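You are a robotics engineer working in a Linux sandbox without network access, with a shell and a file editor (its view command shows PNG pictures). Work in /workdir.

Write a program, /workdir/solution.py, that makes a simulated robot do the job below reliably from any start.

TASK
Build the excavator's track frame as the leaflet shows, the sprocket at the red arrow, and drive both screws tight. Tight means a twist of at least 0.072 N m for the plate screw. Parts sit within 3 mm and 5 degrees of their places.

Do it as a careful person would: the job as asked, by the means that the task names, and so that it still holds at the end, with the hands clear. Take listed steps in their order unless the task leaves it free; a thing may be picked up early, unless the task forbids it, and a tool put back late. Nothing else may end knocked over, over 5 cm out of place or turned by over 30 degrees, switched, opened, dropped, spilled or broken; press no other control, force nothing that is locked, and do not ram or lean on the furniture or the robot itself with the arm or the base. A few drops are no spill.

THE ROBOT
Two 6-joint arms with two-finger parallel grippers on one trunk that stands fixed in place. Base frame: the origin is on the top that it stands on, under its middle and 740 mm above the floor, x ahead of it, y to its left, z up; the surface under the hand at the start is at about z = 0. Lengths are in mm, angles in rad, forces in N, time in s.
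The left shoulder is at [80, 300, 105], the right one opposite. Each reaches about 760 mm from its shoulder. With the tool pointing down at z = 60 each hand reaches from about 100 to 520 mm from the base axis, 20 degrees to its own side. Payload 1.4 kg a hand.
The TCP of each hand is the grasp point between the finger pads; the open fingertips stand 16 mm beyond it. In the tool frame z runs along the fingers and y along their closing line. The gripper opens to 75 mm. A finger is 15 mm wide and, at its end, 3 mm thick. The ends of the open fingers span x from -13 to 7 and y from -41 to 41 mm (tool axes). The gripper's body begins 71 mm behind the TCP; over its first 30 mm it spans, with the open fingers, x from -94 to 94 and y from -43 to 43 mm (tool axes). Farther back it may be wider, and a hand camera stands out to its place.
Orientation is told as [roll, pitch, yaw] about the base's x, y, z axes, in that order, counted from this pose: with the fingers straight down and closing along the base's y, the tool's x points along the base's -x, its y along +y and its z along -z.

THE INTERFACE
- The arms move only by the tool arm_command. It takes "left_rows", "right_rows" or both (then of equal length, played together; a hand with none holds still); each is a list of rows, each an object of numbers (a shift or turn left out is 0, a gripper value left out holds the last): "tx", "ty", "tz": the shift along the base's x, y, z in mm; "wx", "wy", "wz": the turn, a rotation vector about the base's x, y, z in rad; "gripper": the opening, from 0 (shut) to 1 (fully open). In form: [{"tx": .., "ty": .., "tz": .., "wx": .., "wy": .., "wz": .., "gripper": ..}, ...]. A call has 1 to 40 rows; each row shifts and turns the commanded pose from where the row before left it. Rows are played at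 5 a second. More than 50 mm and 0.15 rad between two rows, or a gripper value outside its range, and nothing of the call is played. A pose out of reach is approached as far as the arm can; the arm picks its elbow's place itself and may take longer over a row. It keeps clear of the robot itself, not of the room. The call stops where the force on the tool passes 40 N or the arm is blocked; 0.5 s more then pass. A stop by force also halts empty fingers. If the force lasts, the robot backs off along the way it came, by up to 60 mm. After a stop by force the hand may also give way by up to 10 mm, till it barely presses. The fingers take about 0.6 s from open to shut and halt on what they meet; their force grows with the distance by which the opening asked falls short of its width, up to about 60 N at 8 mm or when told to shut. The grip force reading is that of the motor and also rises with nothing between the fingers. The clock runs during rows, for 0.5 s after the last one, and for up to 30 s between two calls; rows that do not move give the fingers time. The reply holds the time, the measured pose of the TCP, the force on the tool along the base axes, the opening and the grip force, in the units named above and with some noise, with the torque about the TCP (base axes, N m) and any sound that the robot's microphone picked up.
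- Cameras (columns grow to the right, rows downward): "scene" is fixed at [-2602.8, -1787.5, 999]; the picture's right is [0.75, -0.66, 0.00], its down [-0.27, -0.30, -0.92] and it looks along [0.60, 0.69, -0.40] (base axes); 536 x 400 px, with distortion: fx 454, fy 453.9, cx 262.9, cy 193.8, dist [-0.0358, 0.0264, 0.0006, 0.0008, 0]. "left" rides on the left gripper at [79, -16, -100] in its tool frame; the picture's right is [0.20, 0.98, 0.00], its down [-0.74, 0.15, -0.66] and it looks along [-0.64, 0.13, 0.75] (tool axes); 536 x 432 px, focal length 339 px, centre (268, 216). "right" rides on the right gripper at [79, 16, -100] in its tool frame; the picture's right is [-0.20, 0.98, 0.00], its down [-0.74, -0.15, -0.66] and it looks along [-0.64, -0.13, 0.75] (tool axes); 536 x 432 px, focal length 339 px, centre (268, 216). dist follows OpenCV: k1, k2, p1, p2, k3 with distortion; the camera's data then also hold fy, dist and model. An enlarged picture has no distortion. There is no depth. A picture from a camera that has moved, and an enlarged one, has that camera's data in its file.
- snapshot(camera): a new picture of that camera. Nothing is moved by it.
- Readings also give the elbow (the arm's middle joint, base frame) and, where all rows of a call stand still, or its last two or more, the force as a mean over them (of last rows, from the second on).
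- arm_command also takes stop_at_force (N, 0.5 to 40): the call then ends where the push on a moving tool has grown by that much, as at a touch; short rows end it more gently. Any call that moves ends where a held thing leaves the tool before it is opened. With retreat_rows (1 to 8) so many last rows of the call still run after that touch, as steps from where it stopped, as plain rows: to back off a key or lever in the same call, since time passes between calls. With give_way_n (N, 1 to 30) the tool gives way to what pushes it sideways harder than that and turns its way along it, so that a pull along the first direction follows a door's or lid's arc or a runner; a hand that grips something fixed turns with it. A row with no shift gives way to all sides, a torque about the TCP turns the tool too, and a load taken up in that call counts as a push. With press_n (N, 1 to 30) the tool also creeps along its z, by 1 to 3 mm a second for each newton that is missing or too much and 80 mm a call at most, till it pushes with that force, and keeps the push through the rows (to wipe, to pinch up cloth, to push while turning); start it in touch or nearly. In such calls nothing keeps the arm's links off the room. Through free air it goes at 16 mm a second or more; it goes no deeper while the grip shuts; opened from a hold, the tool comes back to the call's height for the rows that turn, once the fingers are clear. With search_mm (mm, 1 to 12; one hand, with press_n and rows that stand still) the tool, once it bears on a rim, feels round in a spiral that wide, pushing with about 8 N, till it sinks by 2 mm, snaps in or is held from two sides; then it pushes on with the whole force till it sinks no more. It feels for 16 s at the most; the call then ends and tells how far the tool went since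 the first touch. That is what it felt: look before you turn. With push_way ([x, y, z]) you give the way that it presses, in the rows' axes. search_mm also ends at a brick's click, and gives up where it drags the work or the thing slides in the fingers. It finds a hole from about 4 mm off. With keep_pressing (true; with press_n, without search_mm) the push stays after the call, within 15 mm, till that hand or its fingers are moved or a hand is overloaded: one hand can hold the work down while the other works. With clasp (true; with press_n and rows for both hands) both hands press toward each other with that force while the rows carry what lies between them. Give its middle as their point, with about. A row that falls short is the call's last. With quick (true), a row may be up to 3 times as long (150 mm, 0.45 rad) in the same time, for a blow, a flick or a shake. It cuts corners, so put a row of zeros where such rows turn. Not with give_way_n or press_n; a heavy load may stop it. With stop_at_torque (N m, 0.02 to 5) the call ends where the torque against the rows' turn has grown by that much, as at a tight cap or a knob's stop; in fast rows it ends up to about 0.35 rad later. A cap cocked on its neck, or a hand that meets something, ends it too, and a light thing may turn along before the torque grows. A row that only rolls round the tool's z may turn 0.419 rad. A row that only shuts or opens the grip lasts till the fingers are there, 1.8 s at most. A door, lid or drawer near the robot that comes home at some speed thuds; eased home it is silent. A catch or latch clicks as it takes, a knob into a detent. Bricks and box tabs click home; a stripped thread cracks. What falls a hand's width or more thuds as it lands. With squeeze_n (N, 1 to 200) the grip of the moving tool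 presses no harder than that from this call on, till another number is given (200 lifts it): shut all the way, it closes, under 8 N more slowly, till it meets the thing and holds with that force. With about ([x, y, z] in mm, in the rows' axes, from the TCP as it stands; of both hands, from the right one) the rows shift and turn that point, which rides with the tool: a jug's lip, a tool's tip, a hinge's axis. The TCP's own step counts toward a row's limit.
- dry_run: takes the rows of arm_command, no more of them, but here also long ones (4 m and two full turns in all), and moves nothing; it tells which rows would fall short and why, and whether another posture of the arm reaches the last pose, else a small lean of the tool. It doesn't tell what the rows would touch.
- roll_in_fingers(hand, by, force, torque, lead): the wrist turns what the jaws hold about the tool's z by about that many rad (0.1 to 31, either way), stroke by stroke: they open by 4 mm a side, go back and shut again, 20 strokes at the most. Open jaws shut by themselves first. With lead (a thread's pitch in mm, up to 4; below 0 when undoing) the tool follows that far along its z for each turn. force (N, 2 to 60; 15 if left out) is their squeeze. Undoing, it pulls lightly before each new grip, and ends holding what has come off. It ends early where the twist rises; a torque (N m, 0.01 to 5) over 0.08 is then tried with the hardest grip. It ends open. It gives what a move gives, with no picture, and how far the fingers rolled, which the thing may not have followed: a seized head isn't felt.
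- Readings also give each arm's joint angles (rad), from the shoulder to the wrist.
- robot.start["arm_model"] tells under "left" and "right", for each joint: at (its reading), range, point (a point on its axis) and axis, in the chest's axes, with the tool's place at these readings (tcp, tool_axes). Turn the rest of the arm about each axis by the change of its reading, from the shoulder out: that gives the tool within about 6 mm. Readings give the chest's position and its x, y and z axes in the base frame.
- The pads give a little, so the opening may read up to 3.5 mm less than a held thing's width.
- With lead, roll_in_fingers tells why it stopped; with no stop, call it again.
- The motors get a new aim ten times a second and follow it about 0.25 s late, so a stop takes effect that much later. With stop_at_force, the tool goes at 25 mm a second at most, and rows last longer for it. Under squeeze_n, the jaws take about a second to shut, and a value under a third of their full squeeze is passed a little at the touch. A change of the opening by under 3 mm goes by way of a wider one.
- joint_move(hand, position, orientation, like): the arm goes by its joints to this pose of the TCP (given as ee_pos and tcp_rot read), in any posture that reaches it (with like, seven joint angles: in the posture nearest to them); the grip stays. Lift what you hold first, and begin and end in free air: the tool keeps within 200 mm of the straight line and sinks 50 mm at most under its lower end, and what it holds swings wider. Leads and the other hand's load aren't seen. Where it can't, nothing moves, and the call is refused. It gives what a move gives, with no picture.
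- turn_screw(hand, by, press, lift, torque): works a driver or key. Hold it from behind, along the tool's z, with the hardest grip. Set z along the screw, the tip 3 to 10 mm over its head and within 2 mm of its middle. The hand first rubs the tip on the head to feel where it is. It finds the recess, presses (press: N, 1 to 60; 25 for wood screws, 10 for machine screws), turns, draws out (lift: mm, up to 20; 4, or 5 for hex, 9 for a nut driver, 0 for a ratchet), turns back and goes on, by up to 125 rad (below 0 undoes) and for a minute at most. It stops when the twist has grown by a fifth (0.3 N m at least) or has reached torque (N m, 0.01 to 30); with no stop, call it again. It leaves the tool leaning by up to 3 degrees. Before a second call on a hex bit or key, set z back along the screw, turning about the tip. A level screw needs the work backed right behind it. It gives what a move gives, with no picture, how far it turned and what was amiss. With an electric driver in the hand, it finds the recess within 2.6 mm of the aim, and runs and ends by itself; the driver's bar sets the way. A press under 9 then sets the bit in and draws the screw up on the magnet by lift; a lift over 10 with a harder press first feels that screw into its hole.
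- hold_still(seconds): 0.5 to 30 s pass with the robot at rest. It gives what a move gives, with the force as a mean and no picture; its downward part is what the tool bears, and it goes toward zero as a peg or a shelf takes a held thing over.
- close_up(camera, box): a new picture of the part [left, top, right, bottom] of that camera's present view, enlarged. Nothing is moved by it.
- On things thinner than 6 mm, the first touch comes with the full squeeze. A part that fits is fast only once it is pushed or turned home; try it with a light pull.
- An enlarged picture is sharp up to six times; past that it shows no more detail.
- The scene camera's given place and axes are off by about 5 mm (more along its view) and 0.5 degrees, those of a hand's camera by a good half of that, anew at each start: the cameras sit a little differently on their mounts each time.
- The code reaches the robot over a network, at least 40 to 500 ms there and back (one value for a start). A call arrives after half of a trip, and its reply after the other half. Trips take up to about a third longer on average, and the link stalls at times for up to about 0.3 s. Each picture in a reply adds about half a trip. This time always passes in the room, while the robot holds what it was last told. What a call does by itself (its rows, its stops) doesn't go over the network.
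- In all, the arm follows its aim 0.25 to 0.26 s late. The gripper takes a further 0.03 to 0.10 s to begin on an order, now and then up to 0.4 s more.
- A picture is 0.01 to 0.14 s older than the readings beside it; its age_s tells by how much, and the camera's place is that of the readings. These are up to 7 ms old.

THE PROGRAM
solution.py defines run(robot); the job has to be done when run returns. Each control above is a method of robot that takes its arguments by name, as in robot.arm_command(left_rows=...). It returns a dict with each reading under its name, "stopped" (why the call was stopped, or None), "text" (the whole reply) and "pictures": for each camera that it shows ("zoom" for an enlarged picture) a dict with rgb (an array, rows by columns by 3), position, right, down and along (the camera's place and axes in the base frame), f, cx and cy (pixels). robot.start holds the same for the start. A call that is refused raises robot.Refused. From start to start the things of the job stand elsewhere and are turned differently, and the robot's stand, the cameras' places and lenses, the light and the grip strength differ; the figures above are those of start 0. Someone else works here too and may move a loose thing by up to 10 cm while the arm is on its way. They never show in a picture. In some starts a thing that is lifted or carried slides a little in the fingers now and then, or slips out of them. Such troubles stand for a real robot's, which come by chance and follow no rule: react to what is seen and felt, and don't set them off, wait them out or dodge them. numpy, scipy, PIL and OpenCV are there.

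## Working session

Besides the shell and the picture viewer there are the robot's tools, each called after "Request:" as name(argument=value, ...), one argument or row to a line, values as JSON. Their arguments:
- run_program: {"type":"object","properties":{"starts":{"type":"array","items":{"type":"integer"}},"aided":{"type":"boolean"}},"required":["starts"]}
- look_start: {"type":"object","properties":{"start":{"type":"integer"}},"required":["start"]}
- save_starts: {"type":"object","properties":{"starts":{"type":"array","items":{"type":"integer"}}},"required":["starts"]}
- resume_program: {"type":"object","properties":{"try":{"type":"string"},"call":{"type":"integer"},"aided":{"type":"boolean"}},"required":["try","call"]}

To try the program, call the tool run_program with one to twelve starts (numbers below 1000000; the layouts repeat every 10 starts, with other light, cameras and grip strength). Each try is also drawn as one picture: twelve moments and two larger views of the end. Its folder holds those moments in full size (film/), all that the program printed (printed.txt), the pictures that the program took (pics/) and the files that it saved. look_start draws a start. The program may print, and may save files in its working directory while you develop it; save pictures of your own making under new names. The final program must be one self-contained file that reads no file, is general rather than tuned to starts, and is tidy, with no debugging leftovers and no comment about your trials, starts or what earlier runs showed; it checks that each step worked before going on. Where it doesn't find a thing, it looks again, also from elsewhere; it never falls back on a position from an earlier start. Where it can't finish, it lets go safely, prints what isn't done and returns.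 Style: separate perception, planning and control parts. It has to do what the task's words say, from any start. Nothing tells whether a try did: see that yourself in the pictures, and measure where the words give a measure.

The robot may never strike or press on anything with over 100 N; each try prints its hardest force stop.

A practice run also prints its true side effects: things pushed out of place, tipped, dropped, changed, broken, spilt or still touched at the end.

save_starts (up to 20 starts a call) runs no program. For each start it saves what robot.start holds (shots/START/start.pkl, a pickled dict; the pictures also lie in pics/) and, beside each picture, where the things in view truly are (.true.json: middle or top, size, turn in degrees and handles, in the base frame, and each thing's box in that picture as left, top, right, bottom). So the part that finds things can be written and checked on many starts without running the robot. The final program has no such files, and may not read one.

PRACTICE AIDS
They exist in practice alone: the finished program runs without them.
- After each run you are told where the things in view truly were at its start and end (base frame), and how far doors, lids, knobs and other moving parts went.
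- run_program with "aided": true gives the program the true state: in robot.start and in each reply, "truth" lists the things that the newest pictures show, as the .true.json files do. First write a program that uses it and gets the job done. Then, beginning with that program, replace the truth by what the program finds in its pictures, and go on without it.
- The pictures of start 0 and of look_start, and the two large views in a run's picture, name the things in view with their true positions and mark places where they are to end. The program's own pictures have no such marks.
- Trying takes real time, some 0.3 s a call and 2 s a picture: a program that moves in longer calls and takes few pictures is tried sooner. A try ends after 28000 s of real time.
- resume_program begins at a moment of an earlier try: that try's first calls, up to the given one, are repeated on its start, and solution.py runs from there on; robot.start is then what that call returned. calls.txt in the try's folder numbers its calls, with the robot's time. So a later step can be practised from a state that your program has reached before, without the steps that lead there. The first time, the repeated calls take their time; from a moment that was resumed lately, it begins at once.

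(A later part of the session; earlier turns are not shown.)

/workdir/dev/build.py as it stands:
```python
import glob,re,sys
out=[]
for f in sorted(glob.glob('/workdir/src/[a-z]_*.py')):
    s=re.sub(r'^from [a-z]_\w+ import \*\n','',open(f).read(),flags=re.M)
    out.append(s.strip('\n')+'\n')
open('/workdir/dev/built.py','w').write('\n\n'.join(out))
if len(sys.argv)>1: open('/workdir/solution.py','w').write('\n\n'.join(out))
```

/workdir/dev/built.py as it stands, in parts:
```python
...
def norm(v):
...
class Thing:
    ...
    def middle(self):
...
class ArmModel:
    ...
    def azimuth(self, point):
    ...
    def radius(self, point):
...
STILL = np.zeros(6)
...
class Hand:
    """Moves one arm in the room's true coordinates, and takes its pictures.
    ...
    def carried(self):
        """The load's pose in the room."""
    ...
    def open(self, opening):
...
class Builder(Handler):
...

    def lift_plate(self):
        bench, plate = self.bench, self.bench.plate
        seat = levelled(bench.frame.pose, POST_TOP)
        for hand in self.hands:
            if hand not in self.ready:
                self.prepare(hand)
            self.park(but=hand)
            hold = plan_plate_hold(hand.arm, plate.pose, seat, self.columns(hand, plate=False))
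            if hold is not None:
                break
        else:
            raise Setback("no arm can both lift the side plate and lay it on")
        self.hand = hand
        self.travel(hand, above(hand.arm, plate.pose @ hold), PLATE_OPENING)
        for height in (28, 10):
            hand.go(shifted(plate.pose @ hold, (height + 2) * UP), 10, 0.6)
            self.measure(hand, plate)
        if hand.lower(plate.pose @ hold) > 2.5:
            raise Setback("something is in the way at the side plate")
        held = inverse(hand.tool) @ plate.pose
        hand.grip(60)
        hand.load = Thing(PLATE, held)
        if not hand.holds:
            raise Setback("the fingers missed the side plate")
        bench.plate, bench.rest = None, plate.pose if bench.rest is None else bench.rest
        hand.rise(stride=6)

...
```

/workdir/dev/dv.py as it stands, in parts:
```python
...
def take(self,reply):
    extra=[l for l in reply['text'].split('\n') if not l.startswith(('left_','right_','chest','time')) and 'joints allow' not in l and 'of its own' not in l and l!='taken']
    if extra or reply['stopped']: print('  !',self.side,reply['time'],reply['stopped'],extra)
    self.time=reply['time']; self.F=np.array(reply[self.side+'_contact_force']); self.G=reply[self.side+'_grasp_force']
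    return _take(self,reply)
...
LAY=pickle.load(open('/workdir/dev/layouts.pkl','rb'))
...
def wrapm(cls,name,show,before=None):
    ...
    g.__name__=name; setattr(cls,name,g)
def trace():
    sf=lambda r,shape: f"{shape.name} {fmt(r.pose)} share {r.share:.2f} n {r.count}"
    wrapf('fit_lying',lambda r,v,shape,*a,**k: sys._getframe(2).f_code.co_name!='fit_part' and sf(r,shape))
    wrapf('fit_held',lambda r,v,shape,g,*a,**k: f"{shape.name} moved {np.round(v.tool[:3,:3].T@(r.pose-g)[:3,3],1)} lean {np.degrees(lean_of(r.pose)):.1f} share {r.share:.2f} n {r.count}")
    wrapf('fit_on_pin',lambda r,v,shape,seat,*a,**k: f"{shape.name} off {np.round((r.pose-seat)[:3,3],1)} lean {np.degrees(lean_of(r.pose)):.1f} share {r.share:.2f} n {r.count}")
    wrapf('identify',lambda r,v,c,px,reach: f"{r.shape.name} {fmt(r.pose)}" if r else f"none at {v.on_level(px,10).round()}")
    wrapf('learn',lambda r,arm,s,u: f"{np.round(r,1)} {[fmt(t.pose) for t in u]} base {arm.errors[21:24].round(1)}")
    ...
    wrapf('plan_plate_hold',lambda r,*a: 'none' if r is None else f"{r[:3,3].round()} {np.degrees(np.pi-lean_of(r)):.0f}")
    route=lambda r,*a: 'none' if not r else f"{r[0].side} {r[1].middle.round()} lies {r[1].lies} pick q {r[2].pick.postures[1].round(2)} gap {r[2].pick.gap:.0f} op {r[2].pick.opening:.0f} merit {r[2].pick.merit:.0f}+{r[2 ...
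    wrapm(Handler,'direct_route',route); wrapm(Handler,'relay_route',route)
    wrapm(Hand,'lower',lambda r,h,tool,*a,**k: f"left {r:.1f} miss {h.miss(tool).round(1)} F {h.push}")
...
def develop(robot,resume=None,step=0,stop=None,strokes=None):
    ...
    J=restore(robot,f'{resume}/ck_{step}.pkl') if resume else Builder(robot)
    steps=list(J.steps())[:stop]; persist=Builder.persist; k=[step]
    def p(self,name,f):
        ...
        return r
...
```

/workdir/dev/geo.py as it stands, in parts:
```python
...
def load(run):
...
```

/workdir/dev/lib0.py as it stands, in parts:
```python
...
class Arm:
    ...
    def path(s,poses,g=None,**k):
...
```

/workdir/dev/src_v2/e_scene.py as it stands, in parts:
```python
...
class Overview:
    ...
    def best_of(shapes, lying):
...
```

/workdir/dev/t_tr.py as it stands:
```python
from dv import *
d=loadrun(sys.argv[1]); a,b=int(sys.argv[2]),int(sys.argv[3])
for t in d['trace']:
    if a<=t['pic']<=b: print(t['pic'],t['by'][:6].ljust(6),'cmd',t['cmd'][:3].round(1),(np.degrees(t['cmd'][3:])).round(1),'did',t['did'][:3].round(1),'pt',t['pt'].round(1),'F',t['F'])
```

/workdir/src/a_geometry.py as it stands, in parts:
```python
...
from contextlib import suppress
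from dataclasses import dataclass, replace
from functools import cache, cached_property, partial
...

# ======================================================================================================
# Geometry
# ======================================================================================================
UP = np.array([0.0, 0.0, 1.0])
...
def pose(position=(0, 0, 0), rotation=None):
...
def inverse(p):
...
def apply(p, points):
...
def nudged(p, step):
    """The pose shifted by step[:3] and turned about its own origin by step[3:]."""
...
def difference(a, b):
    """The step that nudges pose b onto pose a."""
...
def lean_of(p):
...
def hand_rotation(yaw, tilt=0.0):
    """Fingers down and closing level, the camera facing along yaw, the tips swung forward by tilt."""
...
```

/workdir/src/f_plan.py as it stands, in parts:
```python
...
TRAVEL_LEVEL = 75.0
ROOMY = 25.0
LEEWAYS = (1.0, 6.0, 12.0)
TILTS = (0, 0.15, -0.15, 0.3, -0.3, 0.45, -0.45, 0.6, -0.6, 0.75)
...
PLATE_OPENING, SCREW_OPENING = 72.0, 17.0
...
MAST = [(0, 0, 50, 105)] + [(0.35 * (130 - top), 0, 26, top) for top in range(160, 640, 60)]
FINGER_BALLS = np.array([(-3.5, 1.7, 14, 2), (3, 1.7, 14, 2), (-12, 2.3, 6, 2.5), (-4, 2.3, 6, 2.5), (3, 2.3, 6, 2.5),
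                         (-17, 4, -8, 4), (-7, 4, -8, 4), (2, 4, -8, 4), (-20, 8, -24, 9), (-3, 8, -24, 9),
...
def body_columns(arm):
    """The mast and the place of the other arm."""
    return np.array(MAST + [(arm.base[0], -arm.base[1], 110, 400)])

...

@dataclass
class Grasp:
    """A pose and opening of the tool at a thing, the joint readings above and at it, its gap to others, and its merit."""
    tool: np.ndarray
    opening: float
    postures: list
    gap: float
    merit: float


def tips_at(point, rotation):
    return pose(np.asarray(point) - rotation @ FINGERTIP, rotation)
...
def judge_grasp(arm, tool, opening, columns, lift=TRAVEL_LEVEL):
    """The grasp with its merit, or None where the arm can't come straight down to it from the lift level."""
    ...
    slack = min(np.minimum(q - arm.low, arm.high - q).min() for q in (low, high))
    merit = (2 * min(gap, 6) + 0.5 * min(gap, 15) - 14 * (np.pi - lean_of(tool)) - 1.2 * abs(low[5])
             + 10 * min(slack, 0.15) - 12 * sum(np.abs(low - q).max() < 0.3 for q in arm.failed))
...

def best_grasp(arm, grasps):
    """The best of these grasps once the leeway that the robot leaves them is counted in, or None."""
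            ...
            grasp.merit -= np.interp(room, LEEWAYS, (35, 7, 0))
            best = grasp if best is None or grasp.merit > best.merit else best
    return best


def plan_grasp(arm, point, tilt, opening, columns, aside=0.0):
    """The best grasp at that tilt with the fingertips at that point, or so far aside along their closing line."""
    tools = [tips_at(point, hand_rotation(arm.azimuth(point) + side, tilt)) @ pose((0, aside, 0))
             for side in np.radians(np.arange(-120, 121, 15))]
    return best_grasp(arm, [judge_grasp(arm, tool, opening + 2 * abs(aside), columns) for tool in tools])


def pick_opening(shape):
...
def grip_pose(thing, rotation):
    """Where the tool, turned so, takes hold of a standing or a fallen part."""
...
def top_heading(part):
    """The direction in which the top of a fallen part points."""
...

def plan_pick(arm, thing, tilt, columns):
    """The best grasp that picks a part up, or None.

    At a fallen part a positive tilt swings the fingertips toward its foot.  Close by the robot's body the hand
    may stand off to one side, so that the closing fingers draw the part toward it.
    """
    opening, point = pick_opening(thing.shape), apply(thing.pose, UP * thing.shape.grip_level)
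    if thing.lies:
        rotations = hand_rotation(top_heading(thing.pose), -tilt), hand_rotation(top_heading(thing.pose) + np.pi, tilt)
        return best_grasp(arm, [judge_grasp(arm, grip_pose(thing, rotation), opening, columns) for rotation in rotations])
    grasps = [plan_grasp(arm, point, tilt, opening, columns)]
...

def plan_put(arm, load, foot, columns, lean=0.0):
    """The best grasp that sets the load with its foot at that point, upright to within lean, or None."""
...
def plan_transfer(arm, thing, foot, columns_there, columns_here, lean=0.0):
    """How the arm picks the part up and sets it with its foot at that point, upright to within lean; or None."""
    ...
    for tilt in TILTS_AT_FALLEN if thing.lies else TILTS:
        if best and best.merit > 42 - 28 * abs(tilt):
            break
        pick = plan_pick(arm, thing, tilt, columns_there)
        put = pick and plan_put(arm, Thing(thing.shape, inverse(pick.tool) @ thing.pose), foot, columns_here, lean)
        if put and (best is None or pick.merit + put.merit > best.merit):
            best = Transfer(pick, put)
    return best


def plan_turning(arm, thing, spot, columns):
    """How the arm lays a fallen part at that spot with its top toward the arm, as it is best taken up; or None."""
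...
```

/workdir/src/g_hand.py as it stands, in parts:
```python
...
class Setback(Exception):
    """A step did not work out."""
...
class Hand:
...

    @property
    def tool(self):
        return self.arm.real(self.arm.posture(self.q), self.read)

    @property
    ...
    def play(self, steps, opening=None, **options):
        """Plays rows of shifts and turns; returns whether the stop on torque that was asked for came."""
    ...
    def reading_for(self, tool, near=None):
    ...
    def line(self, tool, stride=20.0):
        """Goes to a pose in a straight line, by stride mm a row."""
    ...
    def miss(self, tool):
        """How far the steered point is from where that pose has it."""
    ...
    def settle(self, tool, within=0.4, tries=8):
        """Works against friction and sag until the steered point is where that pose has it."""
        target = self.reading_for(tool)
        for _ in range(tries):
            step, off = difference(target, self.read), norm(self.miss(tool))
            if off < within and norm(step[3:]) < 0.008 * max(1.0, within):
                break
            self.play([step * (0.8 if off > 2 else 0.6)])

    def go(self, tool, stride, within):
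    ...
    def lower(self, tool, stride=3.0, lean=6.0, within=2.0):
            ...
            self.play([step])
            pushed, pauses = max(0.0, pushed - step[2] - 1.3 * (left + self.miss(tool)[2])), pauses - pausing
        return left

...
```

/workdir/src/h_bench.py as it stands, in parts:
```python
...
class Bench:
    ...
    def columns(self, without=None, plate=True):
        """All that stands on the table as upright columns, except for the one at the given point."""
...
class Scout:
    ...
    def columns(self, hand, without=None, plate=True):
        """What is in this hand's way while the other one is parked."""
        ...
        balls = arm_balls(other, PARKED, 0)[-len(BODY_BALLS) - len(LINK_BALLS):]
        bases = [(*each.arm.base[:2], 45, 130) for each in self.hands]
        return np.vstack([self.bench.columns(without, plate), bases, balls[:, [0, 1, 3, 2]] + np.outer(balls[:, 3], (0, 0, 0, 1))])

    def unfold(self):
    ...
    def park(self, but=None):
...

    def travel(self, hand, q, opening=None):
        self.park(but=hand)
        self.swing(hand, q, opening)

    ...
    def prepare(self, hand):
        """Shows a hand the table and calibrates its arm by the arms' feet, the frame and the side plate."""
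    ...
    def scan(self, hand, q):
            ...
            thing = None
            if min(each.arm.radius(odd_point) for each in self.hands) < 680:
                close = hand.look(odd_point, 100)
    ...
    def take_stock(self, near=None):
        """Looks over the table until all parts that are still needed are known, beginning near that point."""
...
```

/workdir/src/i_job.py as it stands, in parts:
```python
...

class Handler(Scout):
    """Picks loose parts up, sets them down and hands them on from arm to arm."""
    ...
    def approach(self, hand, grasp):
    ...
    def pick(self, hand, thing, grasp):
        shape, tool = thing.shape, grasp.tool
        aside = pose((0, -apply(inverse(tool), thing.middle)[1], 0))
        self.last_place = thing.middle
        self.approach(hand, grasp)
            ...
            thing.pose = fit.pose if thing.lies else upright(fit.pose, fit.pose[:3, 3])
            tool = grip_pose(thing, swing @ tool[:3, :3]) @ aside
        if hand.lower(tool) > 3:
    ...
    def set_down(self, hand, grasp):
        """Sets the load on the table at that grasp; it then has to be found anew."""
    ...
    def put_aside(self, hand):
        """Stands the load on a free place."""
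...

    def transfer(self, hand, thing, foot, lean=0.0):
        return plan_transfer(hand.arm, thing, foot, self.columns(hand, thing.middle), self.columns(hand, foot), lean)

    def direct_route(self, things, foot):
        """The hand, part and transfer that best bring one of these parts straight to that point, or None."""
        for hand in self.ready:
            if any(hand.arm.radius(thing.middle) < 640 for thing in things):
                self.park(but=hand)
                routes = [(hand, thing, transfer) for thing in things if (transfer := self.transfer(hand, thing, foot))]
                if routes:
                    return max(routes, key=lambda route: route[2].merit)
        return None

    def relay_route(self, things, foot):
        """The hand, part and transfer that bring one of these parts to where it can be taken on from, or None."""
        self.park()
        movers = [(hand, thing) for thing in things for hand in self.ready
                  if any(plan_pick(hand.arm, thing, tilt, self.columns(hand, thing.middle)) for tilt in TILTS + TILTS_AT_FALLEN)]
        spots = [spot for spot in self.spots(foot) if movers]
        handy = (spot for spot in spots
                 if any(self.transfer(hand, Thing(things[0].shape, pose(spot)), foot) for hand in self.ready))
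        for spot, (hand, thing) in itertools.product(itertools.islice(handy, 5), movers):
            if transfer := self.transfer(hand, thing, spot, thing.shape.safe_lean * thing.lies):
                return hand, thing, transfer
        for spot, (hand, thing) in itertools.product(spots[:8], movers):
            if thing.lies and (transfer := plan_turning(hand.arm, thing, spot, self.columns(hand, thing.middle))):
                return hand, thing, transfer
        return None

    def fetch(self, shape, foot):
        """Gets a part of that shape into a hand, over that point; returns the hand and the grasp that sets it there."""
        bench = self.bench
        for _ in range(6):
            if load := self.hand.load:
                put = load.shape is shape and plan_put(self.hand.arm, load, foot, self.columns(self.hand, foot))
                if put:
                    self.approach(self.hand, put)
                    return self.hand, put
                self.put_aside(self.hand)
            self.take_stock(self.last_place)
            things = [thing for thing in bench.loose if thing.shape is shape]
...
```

Request:
run_program(
  starts=[15],
  aided=true,
)

```text
start 15: the program ran to its end; ended at 32 s after 180 calls; force stops 0; side effects: none; picture: runs/037_start15/film.png
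truly, at the start (base frame, mm): track frame middle [35.0, -124.0, 18.0], turned 175.0 degrees; side plate middle [265.0, -63.0, 16.0], turned -93.0 degrees; plate screw middle [348.0, -279.0, 8.0], turned 124.0 degrees; plate screw middle [355.0, -380.0, 8.0], turned 179.0 degrees; track frame leaflet middle [499.0, -153.0, 133.0], turned -96.0 degrees; screw block middle [280.0, -295.0, 10.0], turned -90.0 degrees; box of shims middle [558.0, 247.0, 25.0], turned -88.0 degrees; box of track bolts middle [550.0, 383.0, 29.0], turned -89.0 degrees; electric cross screwdriver middle [207.0, -445.0, 159.0], turned -65.0 degrees; tool block middle [225.0, -482.0, 35.0], turned -65.0 degrees; cross screwdriver middle [243.0, -520.0, 101.0], turned -65.0 degrees
truly, at the end (base frame, mm): track frame middle [35.0, -124.0, 18.0], turned 175.0 degrees; side plate middle [265.0, -63.0, 16.0], turned -93.0 degrees; electric cross screwdriver middle [207.0, -445.0, 159.0], turned -65.0 degrees; cross screwdriver middle [243.0, -520.0, 101.0], turned -65.0 degrees; tool block middle [225.0, -482.0, 35.0], turned -65.0 degrees; screw block middle [280.0, -295.0, 10.0], turned -90.0 degrees; box of track bolts middle [550.0, 383.0, 29.0], turned -89.0 degrees
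opening 0.0 yaw -1.5707963267948966 tilt -0.45
        60  70  80  90 100 110 120 130 140 150 160
-370     .   .   .   .   .   .   .   .   .   .   -
-380     .   .   .   .   .   .   .   .   .   .   -
-390     .   .   .   .   .   .   .   .   .   .   -
-400     .   .   .   .   .   .   .   .   .   .   -
-410     .   .   .   .   .   .   .   .   .   .   .
-420     .   .   .   .   .   .   .   .   .   .   .
-430     .   .   .   .   .   .   .   .   .   .   .
-440     .   .   .   .   .   .   .   .   .   .   .
-450     .   .   .   .   .   .   .   .   .   .   .
opening 0.0 yaw -0.3707963267948966 tilt -0.2
        60  70  80  90 100 110 120 130 140 150 160
-370     .   .   .  60  72  72  68  60  48  44  32
-380     .  56  56  56  52  52  52  48  40  32  24
-390    56  56  56  56  52  44  44  40  32  24  12
-400    56  56  56  52  28  32  28  24  20  12   -
-410    52  52  52   -   -   4   8   8   -   -   -
-420     4   -   -   -   -   -   -   -   -   -   -
-430     -   -   -   -   -   -   -   -   -   -   -
-440     -   -   -   -   -   -   -   -   -   -   -
-450     -   -   -   -   -   -   -   -   -   -   -
opening 60.1 yaw -1.5707963267948966 tilt -0.45
        60  70  80  90 100 110 120 130 140 150 160
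-370     .   .   .   .   .   .   .   .   .   .   -
-380     .   .   .   .   .   .   .   .   .   .   -
-390     .   .   .   .   .   .   .   .   .   .   -
-400     .   .   .   .   .   .   .   .   .   .   -
-410     .   .   .   .   .   .   .   .   .   .   .
-420     .   .   .   .   .   .   .   .   .   .   .
-430     .   .   .   .   .   .   .   .   .   .   .
-440     .   .   .   .   .   .   .   .   .   .   .
-450     .   .   .   .   .   .   .   .   .   .   .
front
      300 315 330 345 360 375 390 405 420
100     .   .   .   .   .   .   .   -   -
110     .   .   .   .   .   .   .   -   -
120     .   .   .   .   .   .   .   -   -
130     .   .   .   .   .   .   .   -   -
140     .   .   .   .   .   .   .   -   -
150     .   .   .   .   .   .   .   -   -
160     .   .   .   .   .   .   .   -   -
170     .   .   .   .   .   .   .   -   -
mast
       -60 -40 -20   0  20  40  60  80
 -50    96  96  96  88  44  12  12  12
 -60     -   -   -  16   -  12  16  16
 -70     -   -   -   -   -  16  16  16
 -80     -   -   -   -   -  16  72  72
 -90     -   -   -   -   -  72  84  84
-100     -   -   -   -  48  84  96  96
-110     -   -   -   -  64  88  96  96
```

```bash
cd /workdir/dev; python - <<'E'
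from dv import *
import glob
for r in sorted(glob.glob('/workdir/runs/03[126]_*/log.pkl')):
    d=pickle.load(open(r,'rb')); T=d.get('trace')
    if not T: continue
    first=[];wind=[];acc=np.zeros(3);prev=None;lines=[]
    for t in T:
        if t['by']=='settle':
            if prev!='settle': first.append(norm(t['cmd'][:3])/0.8); acc=np.zeros(3); wind.append(0)
            acc=acc+t['cmd'][:3]-t['did'][:3]; wind[-1]=max(wind[-1],norm(acc))
        if t['by']=='line': lines.append(norm(t['cmd'][:3]-t['did'][:3]))
        prev=t['by']
    print(r.split('/')[3],'first',np.sort(first)[-6:].round(1),'wind',np.sort(wind)[-6:].round(1),'line',np.sort(lines)[-6:].round(1))
E
```

```text
031_start11 first [2.3 2.4 2.5 2.8 3.2 3.4] wind [3.  3.1 3.2 3.2 3.3 3.6] line [3.4 4.  4.1 4.3 5.  5.6]
031_start12 first [3.1 3.2 3.4 3.5 3.5 3.8] wind [3.5 3.7 4.  4.3 4.4 5.6] line [3.7 4.1 4.3 4.5 5.  5.7]
031_start20 first [2.7 2.7 2.7 3.  3.1 4. ] wind [3.8 3.8 4.7 4.8 4.9 5.8] line [3.5 3.5 3.6 3.8 4.1 4.1]
032_start13 first [2.2 2.4 2.9 3.6 4.1 4.2] wind [3.5 3.9 4.5 5.1 5.2 6.1] line [3.  3.1 3.6 4.1 4.2 4.6]
032_start14 first [2.5 2.9 3.2 3.2 3.4 4.1] wind [3.4 3.6 4.  4.2 4.4 4.5] line [3.3 3.4 3.6 4.1 4.4 4.6]
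032_start15 first [ 5.5  6.   8.4 42.8 42.8 45.5] wind [ 28.2  34.6  53.4 267.8 272.9 286.5] line [ 5.5  6.   8.4 42.8 42.8 45.4]
032_start16 first [2.2 2.4 2.5 2.7 2.8 4.5] wind [3.  3.  3.2 3.2 3.4 4. ] line [3.4 4.  4.1 4.2 4.7 5.1]
032_start17 first [3.  3.1 3.2 3.5 3.7 4.9] wind [3.7 3.8 4.  4.  4.4 4.6] line [3.7 3.9 4.4 5.1 5.4 5.6]
032_start18 first [3.4 3.4 4.2 4.2 4.5 4.7] wind [3.7 3.9 3.9 4.  4.1 4.5] line [3.7 4.  4.1 4.2 4.7 4.8]
032_start19 first [ 2.4  3.   3.2 25.8 26.4 29.4] wind [  3.2   3.5   3.6 165.8 169.1 187.8] line [ 5.4  5.6  8.2 25.8 26.4 29.4]
036_start13 first [2.3 2.4 2.4 2.7 2.8 2.8] wind [2.8 2.8 2.8 3.2 4.1 4.5] line [ 3.5  5.   5.7 11.1 16.3 17. ]
036_start14 first [2.7 2.9 2.9 3.  3.3 4.2] wind [3.3 3.4 3.4 3.7 3.7 5.6] line [ 3.3  3.4  3.5  4.2  5.1 16.6]
036_start15 first [ 3.8 11.9 29.2 30.3 30.5 50.4] wind [  4.4  70.9 124.7 193.6 196.  322.6] line [10.6 11.9 28.8 29.9 30.1 50.4]
036_start17 first [2.6 2.8 2.8 2.9 3.  3.2] wind [2.9 3.  3.1 3.1 3.2 3.3] line [3.3 3.5 3.7 3.9 4.1 4.9]
036_start19 first [26.6 28.8 32.2 33.5 34.6 35.5] wind [164.9 186.  201.1 202.  219.8 226.2] line [26.6 28.8 32.2 33.5 34.6 35.5]
```

```bash
cd /workdir; grep -B8 -A8 "Setback" runs/036_start13/printed.txt | cut -c1-200; grep -B3 -A7 "Setback" runs/036_start17/printed.txt | cut -c1-200;  grep -B7 "Setback in fitting part 4 (idler wheel): some" runs/036_start15/printed.txt | cut -c1-200
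```

```text
    lower left 0.0 miss [ 0.2 -0.4 -0. ] F 2.3
    lower left -0.1 miss [-0.1 -0.1  0.1] F 4.9
[101]    fit_on_pin track roller off [-0.  -0.5  0.6] lean 0.4 share 0.89 n 126
== 8 fitting part 8 (track roller) call 600 sim 521.6 real 657
    direct_route right [343. 253.  11.] lies False pick q [1.09 0.93 1.01 0.47 1.58 0.03] gap 31 op 38 merit 10+6 tilt 0.75 put q [ 1.68 -0.7   2.77  0.53  2.11  0.7 ] gap 7 at [  90. -108.   27.]
[102]    fit_lying track roller [342.9 250.5  -0.7] lean 0.1 yaw 0.0 share 0.92 n 129
[103]    fit_lying track roller [343.1 251.4   0.9] lean 0.1 yaw 0.0 share 0.79 n 115
    lower left 13.7 miss [ -0.5  -0.7 -16.1] F -3.0
Setback in fitting part 8 (track roller): something is in the way at the track roller
[104]    find_again [ 164.6 -123.     0. ] lean 0.0 yaw 177.9
[105]    find_again [442.6 -77.   13.9] lean 0.4 yaw -84.1
[106][107]    identify none at [-63. -79.  10.]
[108]    identify track roller [341.3 253.2  -0.6] lean 0.0 yaw 0.0
[109]    identify none at [ -59. -128.   10.]
[110]    identify none at [ -56. -161.   10.]
    direct_route right [341. 253.  11.] lies False pick q [1.09 0.93 1.01 0.47 1.58 0.03] gap 31 op 38 merit -2+6 tilt 0.75 put q [ 1.69 -0.71  2.77  0.53  2.11  0.7 ] gap 7 at [  89. -108.   27.]
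[111]    fit_lying track roller [343.1 250.5  -0.5] lean 0.1 yaw 0.0 share 0.93 n 133
    direct_route right [472. -21.  11.] lies False pick q [0.45 0.79 1.15 1.13 1.36 1.95] gap 27 op 26 merit 16+16 tilt 0.15 put q [-0.29  0.14  2.11  1.04  1.52 -0.02] gap 10 at [ 257. -353.   30.]
[73]    fit_lying axle bush [472.7 -22.8  -1. ] lean 0.2 yaw -0.1 share 0.85 n 131
[74]    fit_lying axle bush [474.4 -22.9  -1.1] lean 0.0 yaw -0.1 share 0.27 n 42
Setback in fitting part 2 (axle bush): the axle bush isn't where it was seen
[75]    find_again [ 288.5 -235.5    0. ] lean 0.0 yaw -104.7
[76]    find_again [ 427.5 -185.7   13.8] lean 0.2 yaw -90.1
[77][78]    identify axle bush [ 533.4 -101.9   -0.5] lean 0.2 yaw -0.0
[79]    identify none at [301. -58.  10.]
    direct_route right [ 533. -102.   11.] lies False pick q [ 0.51  0.87  1.01  1.19  1.65 -1.98] gap 31 op 26 merit 16+16 tilt 0.15 put q [-0.29  0.14  2.11  1.04  1.52 -0.02] gap 10 at [ 258. -354.
[80]    fit_lying axle bush [ 533.1 -100.9   -0.7] lean 0.0 yaw 0.0 share 0.75 n 115
[81]    fit_lying axle bush [ 532.7 -100.9   -0.5] lean 0.1 yaw 0.0 share 0.91 n 139
  ! right 608.5 None ["right hand out of reach, approached as far as the arm can: row 1 (row 1: the arm would meet the robot's body; short by 40.0 mm and 0.0 rad)"]
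  ! right 609.3 None ["right hand out of reach, approached as far as the arm can: row 1 (row 1: the arm would meet the robot's body; short by 40.0 mm and 0.0 rad)"]
  ! right 610.1 None ["right hand out of reach, approached as far as the arm can: row 1 (row 1: the arm would meet the robot's body; short by 40.0 mm and 0.0 rad)"]
  ! right 611.1 None ["right hand out of reach, approached as far as the arm can: row 1 (row 1: the arm would meet the robot's body; short by 41.0 mm and 0.0 rad)"]
[137]    fit_lying idler wheel [ 156.2 -279.3   -0.8] lean 0.1 yaw -1.5 share 0.91 n 144
  ! right 612.9 None ["right hand out of reach, approached as far as the arm can: row 1 (row 1: the arm would meet the robot's body; short by 3.0 mm and 0.0 rad)"]
    lower left 72.2 miss [ -1.5  -0.8 -76.8] F -2.5
Setback in fitting part 4 (idler wheel): something is in the way at the idler wheel
```

```bash
cd /workdir/dev; python t_tr.py 036_start13 103 104 | cut -c1-170|head -24; python t_tr.py 036_start13 112 113 | cut -c1-170 | head -24
```

```text
103 line   cmd [  0.6  -1.7 -39.7] [-0.  -0.2 -0.2] did [  0.3  -2.4 -42.3] pt [342.6 250.4  25.6] F [2.7 7.7 0.6]
103 settle cmd [0.2 0.  2.1] [ 0.2  0.  -0.1] did [1.2 1.3 2.7] pt [343.8 251.8  28.4] F [-2.2 -4.5 -1.6]
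103 settle cmd [-0.5 -0.8 -0. ] [-0.1  0.1 -0.1] did [-1.1 -1.4 -0.8] pt [342.7 250.4  27.5] F [ 4.9 10.2  0.1]
103 settle cmd [0.1 0.1 0.5] [ 0.   0.  -0.1] did [0.2 0.  0.4] pt [342.9 250.4  27.9] F [ 0.8  0.9 -2.4]
104 lower  cmd [ 0.4  1.2 -3. ] [ 0.1  0.1 -0.1] did [1.4 3.7 1.5] pt [344.  253.7  29.2] F [-3.5 -8.3 -1.5]
104 lower  cmd [-0.7 -1.4  0. ] [-0.3  0.2  0.1] did [ 0.4 -1.  -0.8] pt [344.4 252.6  28.4] F [0.9 3.4 0.8]
104 lower  cmd [-0.9 -0.7 -3. ] [-0.1  0.1  0.1] did [-2.7 -3.2 -6.4] pt [341.6 249.3  21.8] F [2.5 4.8 0.8]
104 lower  cmd [1.  1.5 0. ] [ 0.4 -0.2  0. ] did [1.8 2.2 3.6] pt [343.5 251.6  25.5] F [ -6.2 -12.    0.3]
104 lower  cmd [-0.3  0.  -3. ] [-0.   0.   0.1] did [-0.1 -0.2 -0.9] pt [343.4 251.3  24.6] F [-0.6  0.   2.1]
104 lower  cmd [0.  0.  4.7] [0. 0. 0.] did [0.2 0.7 2.4] pt [343.6 252.1  27. ] F [-3.6 -6.3 -3. ]
104 open   cmd [0. 0. 0.] [0. 0. 0.] did [-0.2  0.1  0.1] pt [343.5 252.3  27.2] F [1.  0.5 0.6]
104 line   cmd [ 0.1 -0.8 47.7] [-0.  0.  0.] did [ 0.1  0.5 48.8] pt [343.6 252.9  76.2] F [-3.9 -7.2 -1.7]
104 swing  cmd [-185.5 -386.5   40. ] [-39.1  21.4  -3.2] did [-186.8 -382.4   38.1] pt [ 151.7 -139.3  109.9] F [1.  3.1 0.6]
112 line   cmd [  2.2  -1.2 -38.7] [ 0.2 -0.  -0. ] did [  3.8  -0.8 -37.2] pt [344.7 251.6  30. ] F [2.4 5.2 2.1]
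112 settle cmd [-1.2 -0.9 -1.2] [0.  0.1 0.1] did [-1.5 -0.4 -3.2] pt [343.1 251.2  26.8] F [1.  3.7 1. ]
112 settle cmd [-0.  -0.4  1. ] [0.1 0.  0. ] did [-0.6 -1.3 -0.9] pt [342.5 249.8  25.8] F [ 3.   8.2 -0.1]
112 settle cmd [0.4 0.5 2.1] [ 0.4 -0.1  0. ] did [0.7 0.3 1.5] pt [343.2 250.2  27.4] F [ 3.1  6.5 -0.9]
112 settle cmd [-0.1  0.2  0.6] [ 0.1  0.2 -0.1] did [-0.1  0.3  1.4] pt [343.1 250.6  28.9] F [4.  8.4 0. ]
113 lower  cmd [ 0.1  1.2 -3. ] [-0.   0.1 -0.1] did [0.8 1.9 0.1] pt [343.1 251.7  28.9] F [ -5.7 -10.6  -0.9]
113 lower  cmd [-0.5 -0.2 -3. ] [-0.2  0.2 -0.2] did [-0.1  0.5 -1.1] pt [343.  252.1  27.8] F [0.9 1.1 2. ]
113 lower  cmd [-0.4 -0.5 -3. ] [-0.3  0.2 -0.2] did [ 0.5 -0.2 -3. ] pt [343.5 251.9  24.8] F [2.1 4.  1.6]
113 lower  cmd [-0.8 -0.4 -3. ] [-0.3 -0.   0.1] did [-1.2 -0.2 -2.7] pt [342.3 251.6  22. ] F [-0.5 -0.4  1.7]
113 lower  cmd [ 0.1 -0.2 -3. ] [ 0.  -0.1  0. ] did [-0.2 -1.  -5.7] pt [342.1 250.5  16.2] F [1.4 2.3 2.4]
113 lower  cmd [ 0.2  0.5 -3. ] [ 0.2 -0.3  0. ] did [-0.7 -0.3 -4. ] pt [341.4 250.3  12.3] F [-1.1 -0.2 -0.2]
113 lower  cmd [ 0.7  0.6 -1.3] [ 0.1 -0.2  0. ] did [1.7 1.9 0.3] pt [343.2 252.3  12.6] F [2.8 6.3 0.8]
113 lower  cmd [-0.5 -0.8 -1.6] [-0.1 -0.1  0.1] did [-1.3 -2.  -5.6] pt [341.9 250.2   7. ] F [-1.4 -3.3 -1.6]
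113 grip   cmd [0. 0. 0.] [0. 0. 0.] did [-0.5  0.1  0.7] pt [341.3 250.3   7.7] F [ 3.5  5.8 -0.7]
113 line   cmd [ 0.2 -1.1 67.3] [-0.  0.  0.] did [ 0.3  0.2 68.3] pt [342.2 251.6  69.8] F [-1.9 -3.1 -2. ]
113 swing  cmd [-241.3 -349.4   -1.4] [ -1.3  -1.6 -13.3] did [-247.7 -348.7    0.3] pt [ 96.8 -99.1  69.8] F [0.5 2.3 1.4]
113 line   cmd [ -0.7  -0.4 -22.7] [ 0.6 -0.3 -0.1] did [  0.3  -1.4 -22.9] pt [  97.2 -100.4   47.1] F [ 1.  -0.6  1.3]
```

```bash
cd /workdir; rm -rf dev/src_v4; cp -r src dev/src_v4; python - <<'E'
import re
def sub(f,a,b,n=1):
    s=open(f).read(); assert s.count(a)==n,(f,a,s.count(a)); open(f,'w').write(s.replace(a,b))
P='src/f_plan.py'; H='src/g_hand.py'; B='src/h_bench.py'; J='src/i_job.py'
sub(P,"FINGER_BALLS = np.array(","ARM_BASE = np.array([(0, 0, 45, 130)] + [(x, y, 9, 55) for x in np.linspace(-30, 30, 5) for y in np.linspace(-94, 94, 17)])\nFINGER_BALLS = np.array(")
sub(P,'''def plan_grasp(arm, point, tilt, opening, columns, aside=0.0):
    """The best grasp at that tilt with the fingertips at that point, or so far aside along their closing line."""
    tools = [tips_at(point, hand_rotation(arm.azimuth(point) + side, tilt)) @ pose((0, aside, 0))
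             for side in np.radians(np.arange(-120, 121, 15))]
    return best_grasp(arm, [judge_grasp(arm, tool, opening + 2 * abs(aside), columns) for tool in tools])
''','''def plan_grasp(arm, point, tilt, opening, columns):
    """The best grasp at that tilt with the fingertips at that point, or None."""
    tools = [tips_at(point, hand_rotation(arm.azimuth(point) + side, tilt)) for side in np.radians(np.arange(-120, 121, 15))]
    return best_grasp(arm, [judge_grasp(arm, tool, opening, columns) for tool in tools])
''')
s=open(P).read(); a=s.index('def plan_pick('); b=s.index('def plan_put(')
s=s[:a]+'''def plan_pick(arm, thing, tilt, columns):
    """The best grasp that picks a part up, or None; at a fallen part a positive tilt swings the tips toward its foot."""
    opening = pick_opening(thing.shape)
    if not thing.lies:
        return plan_grasp(arm, apply(thing.pose, UP * thing.shape.grip_level), tilt, opening, columns)
    rotations = hand_rotation(top_heading(thing.pose), -tilt), hand_rotation(top_heading(thing.pose) + np.pi, tilt)
    return best_grasp(arm, [judge_grasp(arm, grip_pose(thing, rotation), opening, columns) for rotation in rotations])


'''+s[b:]
open(P,'w').write(s)
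sub(P,'''    @property
    def merit(self):
        return self.pick.merit + self.put.merit
''','''    @property
    def merit(self):
        return rating(self.pick.merit, self.put.merit)
''')
sub(P,'''@dataclass
class Transfer:''','''def rating(*merits):
    """The merit of several grasps in a row, in which the worst counts most."""
    return (min(merits) + float(np.mean(merits))) / 2


@dataclass
class Transfer:''')
sub(P,'''        if best and best.merit > 42 - 28 * abs(tilt):
            break
        pick = plan_pick(arm, thing, tilt, columns_there)
        put = pick and plan_put(arm, Thing(thing.shape, inverse(pick.tool) @ thing.pose), foot, columns_here, lean)
        if put and (best is None or pick.merit + put.merit > best.merit):
            best = Transfer(pick, put)
    return best
''','''        if best and best.merit > BEST_MERIT - TILT_COST * abs(tilt):
            break
        pick = plan_pick(arm, thing, tilt, columns_there)
        put = pick and plan_put(arm, Thing(thing.shape, inverse(pick.tool) @ thing.pose), foot, columns_here, lean)
        best = best_of([best, put and Transfer(pick, put)])
    return best
''')
sub(P,'''def best_grasp(arm, grasps):''','''def best_of(options):
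    return max(filter(None, options), key=lambda option: option.merit, default=None)


def best_grasp(arm, grasps):''')
sub(P,"            best = grasp if best is None or grasp.merit > best.merit else best\n","            best = best_of([best, grasp])\n")
sub(P,"- 14 * (np.pi - lean_of(tool))","- TILT_COST * (np.pi - lean_of(tool))")
sub(P,"LEEWAYS = (1.0","BEST_MERIT, FAIR_MERIT, TILT_COST, RELAY_COST = 21.0, 6.0, 14.0, 5.0\nLEEWAYS = (1.0")
sub(P,"[(arm.base[0], -arm.base[1], 110, 400)]","[(arm.base[0], -arm.base[1], 115, 400)]")

sub(H,'''        target = self.reading_for(tool)
        for _ in range(tries):
            step, off = difference(target, self.read), norm(self.miss(tool))
            if off < within and norm(step[3:]) < 0.008 * max(1.0, within):
                break
            self.play([step * (0.8 if off > 2 else 0.6)])
''','''        target, asked = self.reading_for(tool), self.read
        for _ in range(tries):
            step, off = difference(target, self.read), norm(self.miss(tool))
            if off < within and norm(step[3:]) < 0.008 * max(1.0, within):
                break
            if off + norm((asked - self.read)[:3, 3]) > 16:
                self.play([difference(self.read, asked) + (*self.miss(tool) * -0.8, 0, 0, 0)])
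                raise Setback(f"the {self.side} arm is held back")
            step *= 0.8 if off > 2 else 0.6
            asked = nudged(asked, step)
            self.play([step])
''')
sub(H,'''            pushed, pauses = max(0.0, pushed - step[2] - 1.3 * (left + self.miss(tool)[2])), pauses - pausing
''','''            sunk = max(0.0, left + self.miss(tool)[2])
            pushed, pauses = max(0.0, pushed - step[2] - 1.3 * sunk), pauses - pausing
''')
sub(B,'''        bases = [(*each.arm.base[:2], 45, 130) for each in self.hands]
        return np.vstack([self.bench.columns(without, plate), bases, balls[:, [0, 1, 3, 2]] + np.outer(balls[:, 3], (0, 0, 0, 1))])
''','''        arm = balls[:, [0, 1, 3, 2]] + np.outer(balls[:, 3], (0, 0, 0, 1))
        return np.vstack([self.bench.columns(without, plate), arm] + [ARM_BASE + (*each.arm.base, 0) for each in self.hands])
''')
sub(B,'''    def travel(self, hand, q, opening=None):''','''    def make_ready(self, hand, opening):
        """Parks the other arm and sets the fingers, as the robot judges a move by how both stand now."""
        self.park(but=hand)
        if not hand.load and abs(hand.opening - opening) > 2:
            hand.open(opening)

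    def travel(self, hand, q, opening=None):''')

s=open(J).read(); a=s.index('    def transfer(self, hand'); b=s.index('# ======================================================================================================\n# The job')
s=s[:a]+'''    def transfer(self, hand, thing, foot, lean=0.0):
        if hand.arm.radius(thing.middle) > REACH:
            return None
        self.make_ready(hand, pick_opening(thing.shape))
        return plan_transfer(hand.arm, thing, foot, self.columns(hand, thing.middle), self.columns(hand, foot), lean)

    def direct_route(self, things, foot):
        """The best route that brings one of these parts straight to that point, or None."""
        best = None
        for hand in self.ready:
            if not (best and best.merit > FAIR_MERIT):
                transfers = [(thing, self.transfer(hand, thing, foot)) for thing in things]
                best = best_of([best] + [Route(hand, thing, way, way.merit) for thing, way in transfers if way])
        return best

    def relay_route(self, things, foot):
        """The best route that first leaves one of these parts where it is taken on from more easily, or None."""
        self.park()
        best, spots = None, self.spots(foot)
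        onward = ((spot, self.direct_route([Thing(things[0].shape, pose(spot))], foot)) for spot in spots[:12])
        for spot, route in itertools.islice(((spot, route) for spot, route in onward if route), 4):
            for hand, thing in itertools.product(self.ready, things):
                if way := self.transfer(hand, thing, spot, thing.shape.safe_lean * thing.lies):
                    best = best_of([best, Route(hand, thing, way, rating(way.merit, route.merit) - RELAY_COST, relay=True)])
            if best and best.merit > FAIR_MERIT - RELAY_COST:
                break
        for spot, hand, thing in itertools.product(spots[:8], self.ready, things):
            if thing.lies and not best and (way := plan_turning(hand.arm, thing, spot, self.columns(hand, thing.middle))):
                best = Route(hand, thing, way, way.merit - RELAY_COST, relay=True)
        return best

    def route(self, things, foot):
        """The best route for one of these parts, or None; the second arm is called in where the first has no fair one."""
        best = self.direct_route(things, foot)
        if not (best and best.merit > FAIR_MERIT):
            best = best_of([best, self.relay_route(things, foot)])
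        if not (best and best.merit > FAIR_MERIT - RELAY_COST) and len(self.ready) < len(self.hands):
            self.prepare(self.hands[1])
            return self.route(things, foot)
        return best

    def fetch(self, shape, foot):
        """Gets a part of that shape into a hand, over that point; returns the hand and the grasp that sets it there."""
        bench = self.bench
        for _ in range(6):
            if load := self.hand.load:
                put = load.shape is shape and plan_put(self.hand.arm, load, foot, self.columns(self.hand, foot))
                if put:
                    self.approach(self.hand, put)
                    return self.hand, put
                self.put_aside(self.hand)
            self.take_stock(self.last_place)
            things = [thing for thing in bench.loose if thing.shape is shape]
            if not things:
                bench.mistaken.clear()
                raise Setback(f"no {shape.name} is to be seen")
            if route := self.route(things, foot):
                self.pick(route.hand, route.thing, route.transfer.pick)
                if route.relay:
                    self.set_down(route.hand, route.transfer.put)
            else:
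                bench.mistaken += [thing.hull for thing in things]
                bench.loose = [thing for thing in bench.loose if thing not in things]
        raise Setback(f"no {shape.name} can be brought to its place")


'''+s[b:]
open(J,'w').write(s)
sub(J,'''class Handler(Scout):''','''@dataclass
class Route:
    """A hand's transfer of a part: to its place or, as a relay, to a spot on the way there."""
    hand: Hand
    thing: Thing
    transfer: Transfer
    merit: float
    relay: bool = False


class Handler(Scout):''')
sub(J,"        aside = pose((0, -apply(inverse(tool), thing.middle)[1], 0))\n","")
sub(J," @ tool[:3, :3]) @ aside"," @ tool[:3, :3])")
sub(J,'''            self.park(but=hand)
            hold = plan_plate''','''            self.make_ready(hand, PLATE_OPENING)
            hold = plan_plate''')
sub(J,'''            self.park(but=hand)
            first, last = plan_stroke''','''            self.make_ready(hand, SCREW_OPENING)
            first, last = plan_stroke''')
sub(P,"ROOMY = 25.0","ROOMY, REACH = 25.0, 680.0")
sub(B,"for each in self.hands) < 680:","for each in self.hands) < REACH:")
sub('src/a_geometry.py',"import dataclass, replace","import dataclass")
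sub('dev/dv.py','''    route=lambda r,*a: 'none' if not r else f"{r[0].side} {r[1].middle.round()} lies {r[1].lies} pick q {r[2].pick.postures[1].round(2)} gap {r[2].pick.gap:.0f} op {r[2].pick.opening:.0f} merit {r[2].pick.merit:.0f}+{r[2].put.merit:.0f} tilt {np.pi-lean_of(r[2].pick.tool):.2f} put q {r[2].put.postures[1].round(2)} gap {r[2].put.gap:.0f} at {r[2].put.tool[:3,3].round()}"
    wrapm(Handler,'direct_route',route); wrapm(Handler,'relay_route',route)''','''    wrapm(Handler,'route',show_route)''')
sub('dev/dv.py','def trace():','''def show_route(r,*a):
    if not r: return 'none'
    t=r.transfer
    return f"{'RELAY' if r.relay else 'direct'} {r.merit:.0f} {r.hand.side} {r.thing.middle.round()} lies {r.thing.lies} pick q {t.pick.postures[1].round(2)} gap {t.pick.gap:.0f} merit {t.pick.merit:.0f}+{t.put.merit:.0f} tilt {np.pi-lean_of(t.pick.tool):.2f} put q {t.put.postures[1].round(2)} gap {t.put.gap:.0f} at {t.put.tool[:3,3].round()}"
def trace():''')
sub('dev/dv.py',"'joints allow' not in l and","'joints allow' not in l and 'stops so far' not in l and")
E
cd dev; python build.py; python -c "import dv; print('ok')"; ls ../runs/036_start15 ../runs/036_start19; grep -n "^==" ../runs/036_start15/printed.txt | cut -c1-80
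```

```text
ok
../runs/036_start15:
calls.txt
ck_0.pkl
ck_1.pkl
ck_2.pkl
ck_3.pkl
ck_4.pkl
ck_5.pkl
ck_6.pkl
ck_7.pkl
ck_8.pkl
film
film.png
log.pkl
pics
printed.txt
solution.py

../runs/036_start19:
calls.txt
ck_0.pkl
ck_1.pkl
ck_2.pkl
ck_3.pkl
ck_4.pkl
ck_5.pkl
ck_6.pkl
ck_7.pkl
ck_8.pkl
film
film.png
log.pkl
pics
printed.txt
solution.py
1:== 0 finding the frame and the parts call 0 sim 0.0 real 0
70:== 1 fitting part 1 (axle bush) call 310 sim 306.7 real 355
83:== 2 fitting part 2 (axle bush) call 402 sim 377.0 real 452
105:== 3 fitting part 3 (drive sprocket) call 613 sim 520.8 real 640
121:== 4 fitting part 4 (idler wheel) call 698 sim 591.6 real 747
239:== 5 fitting part 5 (track roller) call 872 sim 737.0 real 932
301:== 6 fitting part 6 (track roller) call 984 sim 804.6 real 1053
403:== 7 fitting part 7 (track roller) call 1183 sim 939.9 real 1242
470:== 8 fitting part 8 (track roller) call 1268 sim 1002.4 real 1331
```

```bash
cd /workdir; python - <<'E'
f='src/g_hand.py'; s=open(f).read()
a="                self.play([difference(self.read, asked) + (*self.miss(tool) * -0.8, 0, 0, 0)])\n"
assert a in s; open(f,'w').write(s.replace(a,''))
E
grep -l "" runs/*/printed.txt | wc -l; grep -H -E "Setback|leaves the tool|left the tool|slipp" runs/0[23]*/printed.txt | grep -v -E "in the way|no free way" | cut -c6-230 | head -60
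```

```text
55
031_start12/printed.txt:Setback in fitting part 2 (axle bush): the axle bush isn't where it was seen
031_start20/printed.txt:  ! right 326.2 stopped in row 7 (right hand): the held thing left the tool; the commanded pose is now the measured one ['stopped in row 7 (right hand): the held thing left the tool; the commanded pose
031_start20/printed.txt:Setback in fitting part 3 (drive sprocket): the right arm stopped: stopped in row 7 (right hand): the held thing left the tool; the commanded pose is now the measured one
031_start20/printed.txt:  ! right 375.2 stopped in row 7 (right hand): the held thing left the tool; the commanded pose is now the measured one ['stopped in row 7 (right hand): the held thing left the tool; the commanded pose
031_start20/printed.txt:Setback in fitting part 3 (drive sprocket): the right arm stopped: stopped in row 7 (right hand): the held thing left the tool; the commanded pose is now the measured one
032_start13/printed.txt:Setback in fitting part 9 (carrier roller): the carrier roller isn't where it was seen
032_start13/printed.txt:Setback in laying the side plate on: the right arm doesn't reach there
032_start13/printed.txt:Setback in laying the side plate on: the right arm doesn't reach there
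032_start13/printed.txt:Setback in laying the side plate on: the right arm doesn't reach there
032_start13/printed.txt:Setback in laying the side plate on: the right arm doesn't reach there
032_start13/printed.txt:Setback in laying the side plate on: the right arm doesn't reach there
032_start13/printed.txt:Setback in laying the side plate on: the right arm doesn't reach there
032_start14/printed.txt:Setback in laying the side plate on: the right arm doesn't reach there
032_start14/printed.txt:Setback in laying the side plate on: the right arm doesn't reach there
032_start14/printed.txt:Setback in laying the side plate on: the right arm doesn't reach there
032_start14/printed.txt:Setback in laying the side plate on: the right arm doesn't reach there
032_start14/printed.txt:Setback in laying the side plate on: the right arm doesn't reach there
032_start14/printed.txt:Setback in laying the side plate on: the right arm doesn't reach there
032_start15/printed.txt:Setback in fitting part 2 (axle bush): the left arm fell short of its goal
032_start15/printed.txt:Setback in fitting part 2 (axle bush): no axle bush is to be seen
032_start15/printed.txt:Setback in fitting part 2 (axle bush): the left arm fell short of its goal
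032_start17/printed.txt:Setback in fitting part 3 (drive sprocket): the drive sprocket doesn't go over its pin
036_start15/printed.txt:Setback in fitting part 4 (idler wheel): the right arm stopped: stopped in row 32 (right hand): the arm was blocked (arm near the robot's body); the commanded pose is now the measured one
036_start15/printed.txt:Setback in fitting part 6 (track roller): the track roller isn't where it was seen
036_start15/printed.txt:[277]Setback in fitting part 8 (track roller): no track roller is to be seen
036_start15/printed.txt:Setback in fitting part 8 (track roller): the right arm stopped: stopped in row 1 (right hand): the force on the tool passed its limit at 50 N (the readings are from after the stop) (hand on the robot'
036_start17/printed.txt:Setback in fitting part 2 (axle bush): the axle bush isn't where it was seen
```

```bash
cd /workdir; cat >> dev/dv.py <<'E'
def layout_of(robot):
    t=[t for t in robot.start['truth'] if t['name'] in('track frame','side plate')]
    for k in range(10):
        if all(any(u['name']==v['name'] and norm(np.subtract(u['centre'],v['centre']))<3 for u in LAY[k] if 'centre' in u) for v in t): return k
def let_fall(h,why):
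    print('  INJECTED DROP',why,h.load.shape.name,h.carried[:3,3].round())
    h.play([STILL],min(75,h.opening+16)); h.play([STILL],0); raise Setback('the held thing left the tool')
def inject(rise=(),over=()):
    """test faults: lets the load fall in these steps, at the top of the lift or over its place"""
    rise,over=list(rise),list(over); r0=Hand.rise; m0=Handler.measure_load
    def r(self,*a,**k):
        r0(self,*a,**k)
        if self.load and STEP[0]-1 in rise and sys._getframe(1).f_code.co_name in('pick','lift_plate'): rise.remove(STEP[0]-1); let_fall(self,'rise')
    def m(self,hand,*a,**k):
        if STEP[0]-1 in over: over.remove(STEP[0]-1); let_fall(hand,'over')
        return m0(self,hand,*a,**k)
    Hand.rise=r; Handler.measure_load=m
STEP=[0]
E
sed -i 's/persist=Builder.persist; k=\[step\]/persist=Builder.persist; k=STEP; k[0]=step/' dev/dv.py
cat > solution.py <<'E'
import sys; sys.path.insert(0,'/workdir/dev')
from dv import *
def run(robot):
    k=layout_of(robot)
    inject({0:(1,5,9,12),1:(2,4,6,11,13),6:(1,3,7,10,12),8:(2,8,9,11,13)}.get(k,()))
    develop(robot,stop=16,strokes=2)
E
cd dev; python build.py; python -c "
import dv,pickle
class R: start={'truth':[t for t in dv.LAY[6] if t['name'] in('track frame','side plate')]}
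print(dv.layout_of(R))"
```

```text
6
```

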